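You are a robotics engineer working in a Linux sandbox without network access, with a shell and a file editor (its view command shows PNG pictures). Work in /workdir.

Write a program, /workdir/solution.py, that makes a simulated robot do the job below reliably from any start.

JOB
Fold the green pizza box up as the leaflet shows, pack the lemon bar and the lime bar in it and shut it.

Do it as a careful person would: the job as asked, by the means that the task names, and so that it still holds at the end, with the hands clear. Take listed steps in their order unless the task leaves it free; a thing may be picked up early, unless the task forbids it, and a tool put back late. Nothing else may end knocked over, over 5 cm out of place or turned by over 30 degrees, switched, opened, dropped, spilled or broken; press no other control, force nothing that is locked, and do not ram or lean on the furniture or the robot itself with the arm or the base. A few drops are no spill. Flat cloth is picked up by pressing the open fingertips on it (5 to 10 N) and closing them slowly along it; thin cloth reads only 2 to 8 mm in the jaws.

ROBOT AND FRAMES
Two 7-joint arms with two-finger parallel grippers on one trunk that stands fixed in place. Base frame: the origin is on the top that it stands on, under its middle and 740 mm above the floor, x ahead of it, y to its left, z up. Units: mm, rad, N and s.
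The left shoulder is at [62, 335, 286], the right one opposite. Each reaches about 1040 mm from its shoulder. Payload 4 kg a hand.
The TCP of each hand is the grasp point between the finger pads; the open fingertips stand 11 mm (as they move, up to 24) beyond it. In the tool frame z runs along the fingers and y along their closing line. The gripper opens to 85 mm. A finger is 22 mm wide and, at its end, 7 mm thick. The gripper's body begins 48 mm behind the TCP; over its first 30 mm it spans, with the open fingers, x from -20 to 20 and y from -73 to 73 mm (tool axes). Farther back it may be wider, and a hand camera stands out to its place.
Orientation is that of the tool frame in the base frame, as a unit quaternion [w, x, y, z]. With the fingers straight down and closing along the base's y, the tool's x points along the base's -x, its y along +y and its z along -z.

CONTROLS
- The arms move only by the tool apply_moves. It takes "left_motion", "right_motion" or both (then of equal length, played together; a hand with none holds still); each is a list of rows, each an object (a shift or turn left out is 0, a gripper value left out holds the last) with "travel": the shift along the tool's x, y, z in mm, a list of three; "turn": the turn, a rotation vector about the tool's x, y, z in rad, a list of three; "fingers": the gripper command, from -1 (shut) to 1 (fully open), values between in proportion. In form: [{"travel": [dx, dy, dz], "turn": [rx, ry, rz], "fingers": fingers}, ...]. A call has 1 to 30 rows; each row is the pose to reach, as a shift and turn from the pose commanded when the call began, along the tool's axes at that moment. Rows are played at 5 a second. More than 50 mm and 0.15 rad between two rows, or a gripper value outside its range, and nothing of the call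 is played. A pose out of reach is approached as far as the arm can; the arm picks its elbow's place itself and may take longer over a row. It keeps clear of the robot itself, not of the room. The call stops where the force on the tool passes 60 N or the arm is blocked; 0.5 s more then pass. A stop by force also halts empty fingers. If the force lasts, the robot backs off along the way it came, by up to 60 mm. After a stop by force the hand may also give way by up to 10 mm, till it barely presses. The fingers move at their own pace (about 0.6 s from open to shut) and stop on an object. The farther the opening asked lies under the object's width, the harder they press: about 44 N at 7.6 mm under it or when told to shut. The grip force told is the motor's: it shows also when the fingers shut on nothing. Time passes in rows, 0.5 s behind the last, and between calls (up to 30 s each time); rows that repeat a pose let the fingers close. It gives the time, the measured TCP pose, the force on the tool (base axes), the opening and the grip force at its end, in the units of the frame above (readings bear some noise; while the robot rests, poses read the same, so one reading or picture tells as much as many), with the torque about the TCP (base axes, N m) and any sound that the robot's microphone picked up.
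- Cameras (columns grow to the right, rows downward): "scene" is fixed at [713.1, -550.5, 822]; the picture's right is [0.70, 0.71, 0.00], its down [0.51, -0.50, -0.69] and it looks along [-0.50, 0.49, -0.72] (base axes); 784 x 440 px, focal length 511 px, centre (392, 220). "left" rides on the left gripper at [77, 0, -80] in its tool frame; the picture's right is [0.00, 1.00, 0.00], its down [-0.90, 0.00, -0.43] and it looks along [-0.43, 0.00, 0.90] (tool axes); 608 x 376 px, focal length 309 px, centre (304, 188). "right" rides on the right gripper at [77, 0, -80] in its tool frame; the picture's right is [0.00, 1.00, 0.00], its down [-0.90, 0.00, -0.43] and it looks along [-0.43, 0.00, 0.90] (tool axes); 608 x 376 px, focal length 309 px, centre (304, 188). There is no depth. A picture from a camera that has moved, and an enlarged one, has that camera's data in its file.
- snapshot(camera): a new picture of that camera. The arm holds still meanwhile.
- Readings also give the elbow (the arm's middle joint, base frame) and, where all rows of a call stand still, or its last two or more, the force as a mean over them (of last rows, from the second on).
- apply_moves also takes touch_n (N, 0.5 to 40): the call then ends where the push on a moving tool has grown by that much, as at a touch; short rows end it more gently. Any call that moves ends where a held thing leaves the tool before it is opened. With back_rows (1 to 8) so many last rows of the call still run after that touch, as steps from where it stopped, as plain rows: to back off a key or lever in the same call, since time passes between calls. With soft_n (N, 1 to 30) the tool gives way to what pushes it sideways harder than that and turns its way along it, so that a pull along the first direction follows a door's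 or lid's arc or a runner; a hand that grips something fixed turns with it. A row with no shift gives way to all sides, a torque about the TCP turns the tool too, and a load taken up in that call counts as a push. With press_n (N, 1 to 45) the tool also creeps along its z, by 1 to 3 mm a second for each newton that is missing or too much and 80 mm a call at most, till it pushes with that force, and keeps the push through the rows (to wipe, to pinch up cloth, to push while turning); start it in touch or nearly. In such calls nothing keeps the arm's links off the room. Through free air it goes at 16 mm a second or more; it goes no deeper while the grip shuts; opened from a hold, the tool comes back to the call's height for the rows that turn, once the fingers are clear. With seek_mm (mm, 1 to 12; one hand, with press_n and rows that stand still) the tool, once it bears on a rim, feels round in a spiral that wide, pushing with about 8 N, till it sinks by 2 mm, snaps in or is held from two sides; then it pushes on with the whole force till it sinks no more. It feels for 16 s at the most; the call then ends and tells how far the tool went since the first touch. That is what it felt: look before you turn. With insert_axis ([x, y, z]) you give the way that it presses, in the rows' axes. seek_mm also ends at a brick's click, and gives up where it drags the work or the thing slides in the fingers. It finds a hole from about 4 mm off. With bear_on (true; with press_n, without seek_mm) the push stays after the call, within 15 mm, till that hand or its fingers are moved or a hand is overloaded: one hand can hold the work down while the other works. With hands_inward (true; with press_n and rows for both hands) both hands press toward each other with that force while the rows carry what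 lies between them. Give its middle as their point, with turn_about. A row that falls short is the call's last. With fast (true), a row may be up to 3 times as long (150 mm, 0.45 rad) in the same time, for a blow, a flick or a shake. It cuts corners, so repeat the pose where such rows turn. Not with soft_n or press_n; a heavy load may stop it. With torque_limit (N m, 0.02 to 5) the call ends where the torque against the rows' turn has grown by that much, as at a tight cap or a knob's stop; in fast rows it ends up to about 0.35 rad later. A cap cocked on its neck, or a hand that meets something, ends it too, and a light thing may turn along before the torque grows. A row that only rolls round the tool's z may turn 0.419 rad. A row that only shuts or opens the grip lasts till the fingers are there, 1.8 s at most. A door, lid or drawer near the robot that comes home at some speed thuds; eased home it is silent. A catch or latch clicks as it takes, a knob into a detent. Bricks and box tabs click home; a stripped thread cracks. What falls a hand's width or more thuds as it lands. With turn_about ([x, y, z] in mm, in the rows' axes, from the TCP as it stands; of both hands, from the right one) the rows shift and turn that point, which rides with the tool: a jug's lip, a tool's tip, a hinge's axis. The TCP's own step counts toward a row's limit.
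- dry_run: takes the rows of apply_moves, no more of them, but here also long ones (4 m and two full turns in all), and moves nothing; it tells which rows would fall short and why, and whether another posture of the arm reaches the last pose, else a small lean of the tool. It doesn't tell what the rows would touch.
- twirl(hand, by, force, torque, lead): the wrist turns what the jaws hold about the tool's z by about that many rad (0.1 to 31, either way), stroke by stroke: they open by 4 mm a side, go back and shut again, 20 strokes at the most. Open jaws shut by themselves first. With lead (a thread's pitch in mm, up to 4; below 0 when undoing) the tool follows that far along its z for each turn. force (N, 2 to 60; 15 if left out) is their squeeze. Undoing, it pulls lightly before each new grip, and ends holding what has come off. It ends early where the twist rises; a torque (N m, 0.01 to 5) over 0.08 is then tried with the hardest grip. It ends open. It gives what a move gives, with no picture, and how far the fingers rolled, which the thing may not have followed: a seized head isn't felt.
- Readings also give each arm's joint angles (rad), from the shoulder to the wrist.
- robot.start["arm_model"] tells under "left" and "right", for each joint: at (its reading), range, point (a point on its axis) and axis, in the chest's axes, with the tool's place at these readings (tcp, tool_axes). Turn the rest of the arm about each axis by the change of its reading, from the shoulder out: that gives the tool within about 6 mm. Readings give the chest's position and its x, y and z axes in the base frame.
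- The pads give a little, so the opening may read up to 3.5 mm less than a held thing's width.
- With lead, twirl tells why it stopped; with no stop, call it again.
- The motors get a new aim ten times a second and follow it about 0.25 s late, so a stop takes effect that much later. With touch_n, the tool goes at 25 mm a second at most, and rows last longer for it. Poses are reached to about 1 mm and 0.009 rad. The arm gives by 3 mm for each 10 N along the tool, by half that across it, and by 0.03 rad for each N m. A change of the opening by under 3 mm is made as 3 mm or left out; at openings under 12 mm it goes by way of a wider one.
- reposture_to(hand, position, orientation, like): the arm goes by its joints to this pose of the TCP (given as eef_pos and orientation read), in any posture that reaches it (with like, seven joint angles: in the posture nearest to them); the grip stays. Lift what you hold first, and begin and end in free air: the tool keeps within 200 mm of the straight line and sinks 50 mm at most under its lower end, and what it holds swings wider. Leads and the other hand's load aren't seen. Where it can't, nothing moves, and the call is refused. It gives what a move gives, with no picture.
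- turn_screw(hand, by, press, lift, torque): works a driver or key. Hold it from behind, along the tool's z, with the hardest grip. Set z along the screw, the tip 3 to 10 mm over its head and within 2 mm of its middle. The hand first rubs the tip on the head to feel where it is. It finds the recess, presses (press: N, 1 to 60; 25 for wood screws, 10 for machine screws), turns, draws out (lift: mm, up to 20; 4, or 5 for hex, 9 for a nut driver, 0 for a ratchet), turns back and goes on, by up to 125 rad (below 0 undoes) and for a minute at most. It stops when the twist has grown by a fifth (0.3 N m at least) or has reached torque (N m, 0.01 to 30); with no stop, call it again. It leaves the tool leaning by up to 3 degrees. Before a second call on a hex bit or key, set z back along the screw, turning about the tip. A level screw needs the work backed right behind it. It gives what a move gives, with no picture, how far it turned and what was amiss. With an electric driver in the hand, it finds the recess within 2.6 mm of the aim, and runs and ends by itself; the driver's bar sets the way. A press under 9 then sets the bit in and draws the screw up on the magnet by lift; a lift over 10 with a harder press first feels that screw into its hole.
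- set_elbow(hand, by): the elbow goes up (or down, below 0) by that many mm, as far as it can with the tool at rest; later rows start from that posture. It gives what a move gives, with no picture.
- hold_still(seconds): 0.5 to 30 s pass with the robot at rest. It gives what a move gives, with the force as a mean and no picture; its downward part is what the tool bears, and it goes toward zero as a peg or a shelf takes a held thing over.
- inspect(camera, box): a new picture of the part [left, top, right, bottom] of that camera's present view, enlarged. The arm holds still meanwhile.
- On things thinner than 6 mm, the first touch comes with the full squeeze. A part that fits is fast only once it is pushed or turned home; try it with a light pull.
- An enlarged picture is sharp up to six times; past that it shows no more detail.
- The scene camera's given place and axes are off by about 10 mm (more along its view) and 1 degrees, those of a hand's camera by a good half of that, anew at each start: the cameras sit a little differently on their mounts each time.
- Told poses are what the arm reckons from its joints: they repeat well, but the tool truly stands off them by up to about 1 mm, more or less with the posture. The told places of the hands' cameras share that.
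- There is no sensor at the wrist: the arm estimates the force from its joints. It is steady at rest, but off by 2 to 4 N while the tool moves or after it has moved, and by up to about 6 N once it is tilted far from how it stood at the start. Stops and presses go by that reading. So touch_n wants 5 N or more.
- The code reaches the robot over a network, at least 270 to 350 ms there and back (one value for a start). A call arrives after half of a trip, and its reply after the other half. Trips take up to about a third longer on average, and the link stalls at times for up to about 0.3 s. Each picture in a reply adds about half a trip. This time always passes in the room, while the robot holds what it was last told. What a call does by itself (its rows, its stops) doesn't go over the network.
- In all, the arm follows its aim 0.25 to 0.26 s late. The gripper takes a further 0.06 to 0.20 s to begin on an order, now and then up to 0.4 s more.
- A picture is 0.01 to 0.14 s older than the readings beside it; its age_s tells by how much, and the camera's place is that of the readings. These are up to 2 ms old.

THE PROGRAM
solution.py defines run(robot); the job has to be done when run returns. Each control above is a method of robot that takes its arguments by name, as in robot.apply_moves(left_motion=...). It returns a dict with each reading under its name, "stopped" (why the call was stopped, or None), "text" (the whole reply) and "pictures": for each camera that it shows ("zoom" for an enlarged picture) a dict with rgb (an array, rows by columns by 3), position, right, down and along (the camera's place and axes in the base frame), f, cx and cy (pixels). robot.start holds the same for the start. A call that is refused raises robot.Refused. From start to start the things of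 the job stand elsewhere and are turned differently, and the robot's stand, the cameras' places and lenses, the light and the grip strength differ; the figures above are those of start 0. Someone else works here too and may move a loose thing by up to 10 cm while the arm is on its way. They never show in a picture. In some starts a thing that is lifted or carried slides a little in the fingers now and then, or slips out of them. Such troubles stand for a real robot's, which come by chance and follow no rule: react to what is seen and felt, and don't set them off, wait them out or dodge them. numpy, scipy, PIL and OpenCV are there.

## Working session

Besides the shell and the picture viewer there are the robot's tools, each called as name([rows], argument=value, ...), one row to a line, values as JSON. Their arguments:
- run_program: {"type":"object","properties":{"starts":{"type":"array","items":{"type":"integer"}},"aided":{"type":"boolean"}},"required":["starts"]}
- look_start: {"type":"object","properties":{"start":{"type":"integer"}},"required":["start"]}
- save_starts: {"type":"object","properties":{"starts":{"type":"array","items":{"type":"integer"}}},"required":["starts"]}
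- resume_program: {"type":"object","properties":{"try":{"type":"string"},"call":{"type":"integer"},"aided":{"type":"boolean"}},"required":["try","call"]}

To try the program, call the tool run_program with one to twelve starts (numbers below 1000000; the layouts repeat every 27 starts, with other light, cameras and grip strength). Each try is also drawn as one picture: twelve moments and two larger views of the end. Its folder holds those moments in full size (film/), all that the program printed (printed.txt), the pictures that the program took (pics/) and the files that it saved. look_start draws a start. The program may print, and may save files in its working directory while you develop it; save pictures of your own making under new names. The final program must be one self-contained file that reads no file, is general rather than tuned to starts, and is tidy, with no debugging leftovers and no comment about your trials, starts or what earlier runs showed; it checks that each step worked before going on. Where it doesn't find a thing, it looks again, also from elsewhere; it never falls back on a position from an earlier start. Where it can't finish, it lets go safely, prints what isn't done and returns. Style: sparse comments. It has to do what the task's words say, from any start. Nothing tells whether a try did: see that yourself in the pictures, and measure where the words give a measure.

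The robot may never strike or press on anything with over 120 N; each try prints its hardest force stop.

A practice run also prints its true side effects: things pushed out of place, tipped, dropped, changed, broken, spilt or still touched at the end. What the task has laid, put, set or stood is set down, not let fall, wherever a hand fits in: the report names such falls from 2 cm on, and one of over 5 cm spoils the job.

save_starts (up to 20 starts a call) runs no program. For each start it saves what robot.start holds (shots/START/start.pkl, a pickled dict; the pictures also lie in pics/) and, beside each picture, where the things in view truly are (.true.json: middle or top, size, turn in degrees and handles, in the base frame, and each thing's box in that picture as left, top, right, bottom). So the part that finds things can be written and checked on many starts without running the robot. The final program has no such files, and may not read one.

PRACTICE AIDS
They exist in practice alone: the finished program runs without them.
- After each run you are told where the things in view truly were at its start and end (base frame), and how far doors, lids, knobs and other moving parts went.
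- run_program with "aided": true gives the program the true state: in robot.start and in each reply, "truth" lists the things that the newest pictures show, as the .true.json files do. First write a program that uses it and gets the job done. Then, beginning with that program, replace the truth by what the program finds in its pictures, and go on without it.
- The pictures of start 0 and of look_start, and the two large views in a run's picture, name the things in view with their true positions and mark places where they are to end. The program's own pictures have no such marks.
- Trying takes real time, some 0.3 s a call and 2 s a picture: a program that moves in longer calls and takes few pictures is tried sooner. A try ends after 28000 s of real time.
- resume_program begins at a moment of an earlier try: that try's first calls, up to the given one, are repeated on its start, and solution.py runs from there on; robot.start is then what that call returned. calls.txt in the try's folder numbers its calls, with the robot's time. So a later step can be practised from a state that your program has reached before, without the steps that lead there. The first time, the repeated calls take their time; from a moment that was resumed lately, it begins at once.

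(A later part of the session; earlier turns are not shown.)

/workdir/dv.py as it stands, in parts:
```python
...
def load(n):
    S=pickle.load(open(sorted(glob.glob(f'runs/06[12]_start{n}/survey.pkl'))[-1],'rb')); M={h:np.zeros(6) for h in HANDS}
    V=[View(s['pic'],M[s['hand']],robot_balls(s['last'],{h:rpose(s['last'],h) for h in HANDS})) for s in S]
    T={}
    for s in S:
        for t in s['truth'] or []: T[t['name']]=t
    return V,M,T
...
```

```bash
cd /workdir; cat lib0.py
```

```text
import numpy as np, cv2, time
from scipy.spatial.transform import Rotation as Rot
from PIL import Image
np.set_printoptions(precision=1,suppress=True,linewidth=200)
HANDS=('left','right')
rad=np.radians
def unit(v):
    v=np.asarray(v,float); return v/np.linalg.norm(v)
def rv(v): return Rot.from_rotvec(v).as_matrix()
def rz(a): return rv([0,0,a])
def qmat(q): return Rot.from_quat([q[1],q[2],q[3],q[0]]).as_matrix()
def matq(R):
    q=Rot.from_matrix(R).as_quat(); return [float(q[3]),*map(float,q[:3])]
def logR(R): return Rot.from_matrix(R).as_rotvec()
def tipz(w):
    y=37-(85-w)/2
    return 11+np.sqrt(57.5**2-y*y)-44
def tool(xdir,lean=(0,0)):
    """fingers down, tool x at heading xdir (deg); wrist leaning toward the vector lean (its length in deg)"""
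    a=rad(xdir); x=np.array([np.cos(a),np.sin(a),0]); z=np.array([0,0,-1.])
    R=np.stack([x,np.cross(z,x),z],1)
    return rv(rad(np.array([-lean[1],lean[0],0.])))@R
class Kin:
    def __init__(s,start,h):
        m=1 if h=='left' else -1
        s.at=np.zeros(7); s.lim=np.array([3.054,2.199,3.054,2.53,3.054,2.042,3.054])[:,None]*[-1,1]; s.lim[3,0]=.035
        s.pt=np.array([[60.1,y*m,z] for y,z in ((330,157.6),(335.4,285.9),(341.8,496.3),(335.4,706.7),(329,915.1),(328.8,1021),(328.7,1188.5))])
        s.ax=np.array([[0,0,-m],[0,1,0],[0,0,m],[0,1,0],[0,0,m],[0,1,0],[0,0,m]],float)
        s.tcp=np.array([60.1,328.7*m,1330.5]); s.R=np.diag([-1.,-1,1])
    def fk(s,q):
        R=np.eye(3); t=np.zeros(3); P=[];A=[]
        rs=Rot.from_rotvec(s.ax*(q-s.at)[:,None]).as_matrix()
        for i in range(7):
            P.append(R@s.pt[i]+t); A.append(R@s.ax[i])
            t=t+R@(s.pt[i]-rs[i]@s.pt[i]); R=R@rs[i]
        return R@s.tcp+t,R@s.R,np.array(P),np.array(A)
    def ik(s,p,R,q,n=60,margin=.05):
        q=np.array(q,float)
        for _ in range(n):
            pp,RR,P,A=s.fk(q)
            e=np.r_[(p-pp)/300,logR(R@RR.T)]
            if np.abs(e).max()<1e-3: return q,True
            J=np.vstack([np.cross(A,pp-P).T/300,A.T])
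            dq=J.T@np.linalg.solve(J@J.T+.003*np.eye(6),e)
            dq*=min(1,.3/np.abs(dq).max())
            q=np.clip(q+dq,s.lim[:,0]+margin,s.lim[:,1]-margin)
        return q,False
    def seed(s,p,R,swivel=0):
        """elbow-up posture for a pose"""
        best=None
        W=p-310*R[:,2]; S=s.pt[1]; az=np.arctan2(W[1]-S[1],W[0]-S[0])
        _,_,P,A=s.fk(s.at)
        sg=np.sign(s.ax[0][2])
        for sgn in (1,-1):
            for q7 in (-2,0,2):
                q,ok=s.ik(p,R,[sgn*az+swivel,.6,0,2.2,0,.4,q7],100)
                if ok:
                    E=s.fk(q)[2][3]; c=-E[2]+20*np.abs(q[[2,4]]).sum()
                    if best is None or c<best[0]: best=c,q
        return None if best is None else best[1]
class Short(Exception): pass
class Bot:
    def __init__(s,robot):
        s.r=robot; s.last=robot.start; s.cmd={}; s.grip={}
        for h in HANDS:
            s.cmd[h]=s.pose(h); s.grip[h]=min(85,s.last[h+'_gripper_width'])
        s.kin={h:Kin(robot.start,h) for h in HANDS}; s.n=0; s.verbose=True; s.seen={}; s.truth=robot.start.get('truth'); s.angles()
    def pose(s,h): return np.array(s.last[h+'_eef_pos'],float),qmat(s.last[h+'_orientation'])
    def force(s,h): return np.array(s.last[h+'_contact_force'],float)
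    def rows(s,h,path):
        p0,R0=s.cmd[h]
        return [dict(travel=(R0.T@(p-p0)).tolist(),turn=logR(R0.T@R).tolist(),fingers=float(np.clip(w/42.5-1,-1,1))) for p,R,w in path]
    def play(s,paths,tag='',**kw):
        n=max(len(v) for v in paths.values())
        paths={h:v+[v[-1]]*(n-len(v)) for h,v in paths.items()}
        for i in range(0,n,30):
            part={h:v[i:i+30] for h,v in paths.items()}
            s.last=s.r.apply_moves(**{h+'_motion':s.rows(h,v) for h,v in part.items()},**kw)
            for h,v in part.items():
                s.cmd[h]=v[-1][:2]; s.grip[h]=v[-1][2]
            s.log(tag,part)
            if s.last['stopped'] or kw or 'out of reach' in s.last['text']:
                for h in (HANDS if s.last['stopped'] else part): s.cmd[h]=s.pose(h)
            if 'out of reach' in s.last['text']:
                print({h:(s.last[h+'_joint angles'],s.last[h+'_elbow']) for h in HANDS}); raise Short()
            if s.last['stopped']: return False
        return True
    def log(s,tag,hands):
        if not s.verbose: return
        extra=[l for l in s.last['text'].split('\n') if l and not l.startswith(('time','left_','right_','chest','pictures','left joints','right joints','stopped in','stops so'))]
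        if tag in ('','down','free','touch','edge0','to','over') and not s.last['stopped'] and not extra:
            s.truth=s.last.get('truth'); return s.angles()
        t=f"[{s.last['time']:.0f}] {tag}"
        for h in HANDS:
            p,R=s.pose(h)
            I=lambda v:' '.join(str(int(round(x))) for x in v)
            t+=f" |{h[0].upper()}"+(f" e({I(p-s.cmd[h][0])}) w{s.last[h+'_gripper_width']:.0f}" if h in hands else '')+f" F({I(s.force(h))})"
        if s.last['stopped']: t+=' STOP '+str(s.last['stopped'])[11:75]
        extra=[l for l in s.last['text'].split('\n') if not l.startswith(('time','left_','right_','chest','pictures','left joints','right joints','stopped in','stops so'))]
        print(t,*extra)
        s.truth=s.last.get('truth'); s.angles()
    def line(s,h,way,v=30,om=.14):
        p0,R0=s.cmd[h]; w0=s.grip[h]; out=[]
        for it in way:
            p,R,w=(list(it)+[None,None])[:3]
            p=p0 if p is None else np.array(p,float); R=R0 if R is None else R; w=w0 if w is None else w
            d=logR(R0.T@R)
            n=max(1,int(np.ceil(max(np.linalg.norm(p-p0)/v,np.linalg.norm(d)/om)-1e-6)))
            out+=[(p0+(p-p0)*k/n,R0@rv(d*k/n),w) for k in range(1,n+1)]
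            p0,R0,w0=p,R,w
        return out
    def go(s,tag='',v=30,left=None,right=None,**kw):
        return s.play({h:s.line(h,w,v) for h,w in (('left',left),('right',right)) if w},tag,**kw)
    def stage(s,h,p,R,w=None):
        q=s.kin[h].seed(np.array(p,float),R)
        print('stage',h,None if q is None else np.round(q,2).tolist())
        s.last=s.r.reposture_to(hand=h,position=list(map(float,p)),orientation=matq(R),like=q.tolist())
        s.cmd[h]=(np.array(p,float),R); s.log('stage',[h])
        print('   q',s.last[h+'_joint angles'],s.last[h+'_elbow'])
    def snap(s,cam,name=None,box=None):
        r=s.r.inspect(camera=cam,box=[int(b) for b in box]) if box is not None else s.r.snapshot(camera=cam)
        p=r['pictures']['zoom' if box is not None else cam]
        s.truth=r.get('truth')
        return p
    def zoom(s,P,half=130):
        c=s.scene=s.r.start['pictures'].get('scene') or getattr(s,'scene',None) or s.snap('scene')
        uv,z=proj(c,P); k=half*c['f']/z
        p=s.snap('scene',box=np.clip([uv[0]-k*1.78,uv[1]-k,uv[0]+k*1.78,uv[1]+k],0,[784,440,784,440]))
        s.angles(); return p
    def angles(s):
        if not s.truth: return
        out=[]
        for t in s.truth:
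            n=t['name']
            if 'inside' in n or not ('green pizza' in n or n.endswith(' bar')): continue
            k=''.join(w[0] for w in n[16:].split()).upper() if 'now' in t else n[-9:]
            v=f"{t['now']+0.01:.0f}" if 'now' in t else f"{[int(x) for x in t['centre']]}y{t['yaw']:.0f}"+(f"t{t['tilt']}" if t.get('tilt') else '')
            if n=='green pizza box': s.tbox=(np.array(t['centre'][:2]),t['yaw'])
            if s.seen.get(k,'0')!=v: out.append(k+'='+v)
            s.seen[k]=v
        if out: print('      T:',' '.join(out))
    def W(s,X,Y,z=0):
        c,a=s.box; return np.r_[c,0]+rz(rad(a))@[X,Y,z]
    def T(s,head,lean=(0,0)):
        return rz(rad(s.box[1]))@tool(head,lean)
    def at(s,X,Y,z,R,w=0,off=(0,0)):
        """pose with the tip point (tool offsets off) over X,Y and the lowest pad corner at height z"""
        t=tipz(w); C=np.array([[x,y,t] for x in(-11,11) for y in(-w/2-6.5,w/2+6.5)])@R.T
        p=s.W(X,Y)-R@[off[0],off[1],t]; p[2]=z-C[:,2].min()
        return p,R,w
def proj(p,P):
    d=np.asarray(P,float)-np.array(p['position'])
    z=d@np.array(p['along'])
    return np.stack([p['cx']+p['f']*(d@np.array(p['right']))/z,p['cy']+p['f']*(d@np.array(p['down']))/z],-1),z

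def campose(C,xdir):
    """tool pose with the camera at C looking straight down"""
    R=tool(xdir)@rv([0,np.arctan2(.4329,.9014),0])
    return np.array(C,float)-R@[77,0,-80],R
def edge_path(P,L,top=45,d=9,tip=-1.5):
    """P(u,z): pose with the pushing edge u outside the hinge at height z"""
    way=[P(L+6,10),P(L+6,tip),P(L-d,tip),P(L-d,tip)]
    for a in range(10,top+1,9):
        a=rad(a); r=L-d*(1-.35*a)
        way.append(P(r*np.cos(a),r*np.sin(a)+tip+.5))
    return way+[P(L+3,L*np.sin(a)-3),P(L+3,4)]
def fold_path(P,r,a0,a1,step=12):
    n=int(np.ceil((a1-a0)/step))
    return [P(r*np.cos(a)+1.5*np.sin(a),max(4,1.5+r*np.sin(a)-1.5*np.cos(a))) for a in rad(np.linspace(a0,a1,n+1))]
def hold(b,h,X,Y,R,F=38,w=0):
    b.go('hold0',**{h:[b.at(X,Y,9,R,w)]}); f0=b.force(h)[2]
    z=-8
    b.go('hold1',v=5,**{h:[b.at(X,Y,z,R,w)]}); f=b.force(h)[2]-f0
    z=3-(3-z)*min(1.8,F/max(f,1))
    b.go('hold2',v=5,**{h:[b.at(X,Y,z,R,w)]})
def edge(b,h,P,L,F=12,top=30,tip=0.2):
    b.go('touch',v=6,**{h:[P(L-16,8),P(L-16,-1.5)]})
    tip=b.pose(h)[0][2]-P(L-16,2.6)[0][2]+tip
    b.go('edge0',v=8,**{h:[P(L-16,6),P(L+5,6),P(L+5,tip)]}); f0=b.force(h)
    n=unit(P(1,0)[0]-P(0,0)[0]); d=6
    for _ in range(3):
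        b.go('edge1',v=6,**{h:[P(L-d,tip)]}); f=(b.force(h)-f0)@n
        if f>F-3: break
        d+=min(6,(F-f)/1.5)
    d+=max(0,(F-f)/1.5)
    way=[]
    for a in np.linspace(0,rad(top),4)[1:]:
        way.append(P((L-d)*np.cos(a),(L-d)*np.sin(a)+tip))
    b.go('lift',v=12,**{h:way+[P(L+5,L*np.sin(a)-3),P(L+5,tip)]})
    return [P(L-d,tip),P(L-d-1,6),P(L-d-4,12),P(L-d-9,19)]
def sync(b):
    for h in HANDS: b.cmd[h]=b.pose(h)
def wait(b,t):
    b.last=b.r.hold_still(seconds=t); b.log('wait%g'%t,[])
def ear_path(b,sx,sy,R,top=150,z=18,rho=38,a0=-15):
    way=[]
    for th in np.r_[a0,np.arange(0,top,15),top]:
        t=rad(th); d=np.array([-np.sin(t),np.cos(t)]); n=np.array([np.cos(t),np.sin(t)])
        c=np.array([81,78])+rho*d+(1.5+11*abs(n[0])+12*abs(n[1]))*n
        way.append(b.at(sx*c[0],sy*c[1],z,R))
    return way
def up(p,dz): return (p[0]+[0,0,dz],)+tuple(p[1:])
def straddle(b,u,z,lam,w,side=0,X=0):
    R=rz(rad(b.box[1]))@rv([rad(lam),0,0])@tool(180,(side,0))
    return b.W(X,-81.5-u,z+11*abs(np.sin(rad(side))))-R@[0,-w/2,tipz(w)],R,w
def insist(b,tag,v,h,way,o,depth=8):
    for _ in range(3):
        if b.go(tag,v=v,**{h:way}): return
        b.go('repress',v=5,**{o:[(b.cmd[o][0]-[0,0,depth],)]}); way=way[-1:]
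def bear(b,h,F=30):
    b.last=b.r.apply_moves(**{h+'_motion':[dict(travel=[0,0,0])]*5},press_n=F,bear_on=True); b.cmd[h]=b.pose(h); b.log('bear',[h])
def insist(b,tag,v,h,way,o):
    for _ in range(3):
        if b.go(tag,v=v,**{h:way}): return
        if b.force(o)[2]<15: bear(b,o)
        way=way[-1:]
        if 'limit' in str(b.last['stopped']): raise Short()
def press(b,h,X,Y,R,F=35):
    b.go('down',**{h:[b.at(X,Y,70,R),b.at(X,Y,9,R)]}); b.go('down',v=5,**{h:[b.at(X,Y,-3,R)]}); bear(b,h,F)
def free(b,h,dz=66):
    b.go('free',**{h:[(b.cmd[h][0]+[0,0,dz],)]}); b.cmd[h]=(b.pose(h)[0],b.cmd[h][1])
def cage(b,u,z,lam,w,side=0,X=0):
    """inner finger's tip edge at (u,z)"""
    R=rz(rad(b.box[1]))@rv([rad(lam),0,0])@tool(0,(side,0))
    return b.W(X,-81.5-u,z+11*abs(np.sin(rad(side))))-R@[0,-w/2,tipz(w)],R,w
```

```bash
cd /workdir; ls runs/060_start26 runs/060_start26/pics | head -30; python3 - <<'E'
import pickle,glob
S=pickle.load(open('runs/061_start38/survey.pkl','rb'))
T={}
for s in S:
    for t in s['truth'] or []: T[t['name']]=t
for k,t in T.items(): print({a:b for a,b in t.items() if a in('name','centre','yaw','now','tilt')})
print(S[0]['last']['text']); print(S[0]['pic'].keys())
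E
ls runs/061_start38/pics; tail -5 runs/061_start38/calls.txt | cut -c1-200; df -h . | tail -1; cat e4[345].py
```

```text
runs/060_start26:
calls.txt
film
film.png
pics
printed.txt
solution.py

runs/060_start26/pics:
000_left.json
000_left.png
000_right.json
000_right.png
000_scene.json
000_scene.png
001_scene.json
001_scene.png
{'name': 'green pizza box', 'centre': [174.0, -176.0, 2.0], 'yaw': 171.0, 'tilt': 0}
{'name': 'lemon bar', 'centre': [134.0, 115.0, 10.0], 'yaw': 98.0, 'tilt': 0}
{'name': 'green pizza box inside', 'yaw': 171.0}
{'name': 'lime bar', 'centre': [159.0, 227.0, 10.0], 'yaw': -47.0, 'tilt': 0}
{'name': 'green pizza box left side', 'centre': [275.0, -191.0, 2.0], 'now': -0.0}
{'name': 'green pizza box right side', 'centre': [73.0, -160.0, 2.0], 'now': -0.0}
{'name': 'green pizza box back wall', 'centre': [158.0, -282.0, 2.0], 'now': -0.0}
{'name': 'green pizza box front wall', 'centre': [191.0, -70.0, 2.0], 'now': -0.0}
{'name': 'green pizza box wall top', 'centre': [195.0, -41.0, 2.0], 'now': -0.0}
{'name': 'green pizza box left back ear', 'centre': [258.0, -297.0, 2.0], 'now': 0.0}
{'name': 'green pizza box right back ear', 'centre': [57.0, -266.0, 2.0], 'now': 0.0}
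{'name': 'green pizza box left front ear', 'centre': [291.0, -85.0, 2.0], 'now': -0.0}
{'name': 'green pizza box right front ear', 'centre': [90.0, -54.0, 2.0], 'now': -0.0}
{'name': 'green pizza box inner wall', 'centre': [199.0, -13.0, 2.0], 'now': 0.0}
{'name': 'green pizza box lid', 'centre': [142.0, -383.0, 2.0], 'now': 0.0}
{'name': 'green pizza box left lid wing', 'centre': [232.0, -400.0, 2.0], 'now': 0.0}
{'name': 'green pizza box lid flap', 'centre': [127.0, -479.0, 2.0], 'now': 0.0}
{'name': 'green pizza box right lid wing', 'centre': [51.0, -372.0, 2.0], 'now': 0.0}
time: 8.9
left_eef_pos: [175.3, 180.6, 394.4]
left_orientation: [-0.221, 0.001, 0.975, 0.0]
left_contact_force: [-0.9, 0.1, 0.8]
left_wrist_torque: [0.06, -0.19, -0.05]
left_gripper_width: 0.0
left_gripper_force: 20.0
left_joint angles: [0.503, -0.052, -0.033, 1.726, -0.232, 1.85, 2.587]
left_elbow: [43.2, 344.9, 706.2]
right_eef_pos: [174.9, -179.7, 394.3]
right_orientation: [-0.221, -0.001, 0.975, 0.0]
right_contact_force: [0.4, 0.6, -0.4]
right_wrist_torque: [0.06, 0.07, -0.13]
right_gripper_width: 0.0
right_gripper_force: 17.7
right_joint angles: [0.513, -0.051, -0.024, 1.726, -0.234, 1.85, 2.585]
right_elbow: [44.0, -345.0, 706.0]
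chest position: [-0.1, 0.0, 285.8]
chest axes: [[1.0, 0.0, 0.0], [0.0, 1.0, 0.0], [0.0, 0.0, 1.0]]
dict_keys(['position', 'right', 'down', 'along', 'f', 'cx', 'cy', 'age_s', 'rgb'])
000_left.json
000_left.png
000_right.json
000_right.png
000_scene.json
000_scene.png
005_left.json
005_left.png
006_right.json
006_right.png
009_left.json
009_left.png
010_right.json
010_right.png
012_left.json
012_left.png
013_right.json
013_right.png
016_left.json
016_left.png
017_right.json
017_right.png
020_left.json
020_left.png
022_left.json
022_left.png
026_right.json
026_right.png
029_right.json
029_right.png
031_right.json
031_right.png
23 46.6 s snapshot
24 49.8 s apply_moves
25 50.1 s snapshot
26 57.0 s apply_moves
27 59.0 s apply_moves
/dev/vda        252G  2.2G   80G   3% /
def run(robot):
    b=Bot(robot); b.snap('scene'); b.angles(); b.box=b.tbox
    def pt(bw,L,s=122,n=24):
        a,c=rad(bw),rad(bw+L)
        return 81.5+51*np.cos(a)+s*np.cos(c)-n*np.sin(c),1.5+51*np.sin(a)+s*np.sin(c)+n*np.cos(c)
    RN=b.T(180,(12,0)); RF=b.T(180,(-12,0))
    N=lambda X,Y,z:(b.W(X,Y,z)-RN@[11,0,24],RN,0)
    F=lambda X,Y,z:(b.W(-X,Y,z)-RF@[-11,0,24],RF,0)
    Y,z=pt(40,0)
    b.go('to',left=[N(60,-60,150),N(110,60,150),N(110,Y,z)],right=[(b.cmd['right'][0]+[30,-20,10],),F(115,280,130),F(110,Y,z)])
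    b.zoom(b.W(0,80,80),160)
    both=lambda tag,v,way,**k:b.go(tag,v=v,left=[N(*w) for w in way],right=[F(*w) for w in way],**k)
    both('in',8,[(66,Y,z)])
    b.zoom(b.W(0,80,80),160)
    both('bw',12,[(66,*pt(a,0)) for a in (50,60,70)])
    both('bw',12,[(66,*pt(a,L)) for a,L in ((80,5),(88,10),(90,20))])
    def Q(L,dy): Y,z=pt(90,L); return 66,Y-dy,z
    both('lid',10,[Q(28,5),Q(36,10)])
    b.zoom(b.W(0,30,80),160)
    both('lid',10,[Q(44,12),Q(52,12)])
    both('lid',10,[Q(60,12),Q(68,12)])
    both('lid',10,[Q(76,12)]); wait(b,5)
    b.zoom(b.W(0,0,60),160)
    _,Y,z=Q(76,12)
    both('off',8,[(95,Y,z)]); wait(b,3)
    b.zoom(b.W(0,0,60),160)
    both('up',20,[(95,Y,z+50)])
def run(robot):
    b=Bot(robot); b.snap('scene'); b.angles(); b.box=b.tbox
    R2=b.T(180,(-12,0))
    P2=lambda u,z:b.at(-20,81.5+u,z,R2,0)
    Q=lambda A:[P2(-r*np.sin(rad(a))+1.5*np.cos(rad(a))-6.5*(a<85),52.5+r*np.cos(rad(a))+1.5*np.sin(rad(a))) for a,r in A]
    b.go('to',left=[(b.cmd['left'][0]+[0,0,100],),(b.cmd['left'][0]+[0,60,130],)],right=[(b.cmd['right'][0]+[0,0,50],),up(Q([(50,122)])[0],30),Q([(52,122)])[0]])
    for a in (62,70,76,82,87,90,92):
        b.go('shut',v=10,right=Q([(a,122)]),touch_n=20)
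    wait(b,5)
    b.go('off',v=5,right=Q([(85,122),(80,122)]))
    b.go('off',v=15,right=Q([(70,122),(50,130)])); wait(b,5); wait(b,20)
    b.go('off',right=[([300,-200,200],)])
    b.zoom(b.W(0,0,40),120)
def run(robot):
    b=Bot(robot); b.snap('scene'); b.angles(); b.box=b.tbox
    bar=[t for t in b.truth if t['name']=='lemon bar'][0]
    b.stage('right',*b.at(0,0,170,b.T(180),85)[:2])
    D=lambda z:b.at(0,0,z,b.T(180),85)
    b.go('down',right=[D(60),D(9)]); b.go('touch',v=5,right=[D(0)])
    b.log('f',['right'])
    c,a=b.box
    b.box=(c+[-25,-20],a); b.go('drag',v=10,right=[D(0)])
    b.box=(c+[-25,-20],a+12); b.go('turn',v=10,right=[D(0)])
    b.go('touch',v=5,right=[D(-3)])
    b.box=(c+[0,-20],a-5); b.go('both',v=10,right=[D(-3)])
    b.go('up',right=[D(100)])
    x,y,_=bar['centre']; R=tool(bar['yaw']%180-90)
    b.stage('left',np.array([x,y,190.]),R)
    b.go('down',left=[([x,y,60],R,70),([x,y,24],R,70)]); wait(b,1); f0=b.force('left')
    for w in (50,47,44,41):
        b.go('grip',left=[(None,None,w),(None,),(None,)]); print(w,b.last['left_gripper_force'],b.last['left_gripper_width'])
    b.go('lift',left=[([x,y,80],)]); wait(b,1); print(b.force('left')-f0)
    b.go('carry',left=[([x,y+30,100],rz(.5)@R),([x,y,80],R)]); wait(b,3)
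    b.go('set',v=15,left=[([x,y,24],)])
    b.go('open',left=[(None,None,60),(None,),(None,)])
    b.go('up',left=[([x,y,100],)])
```

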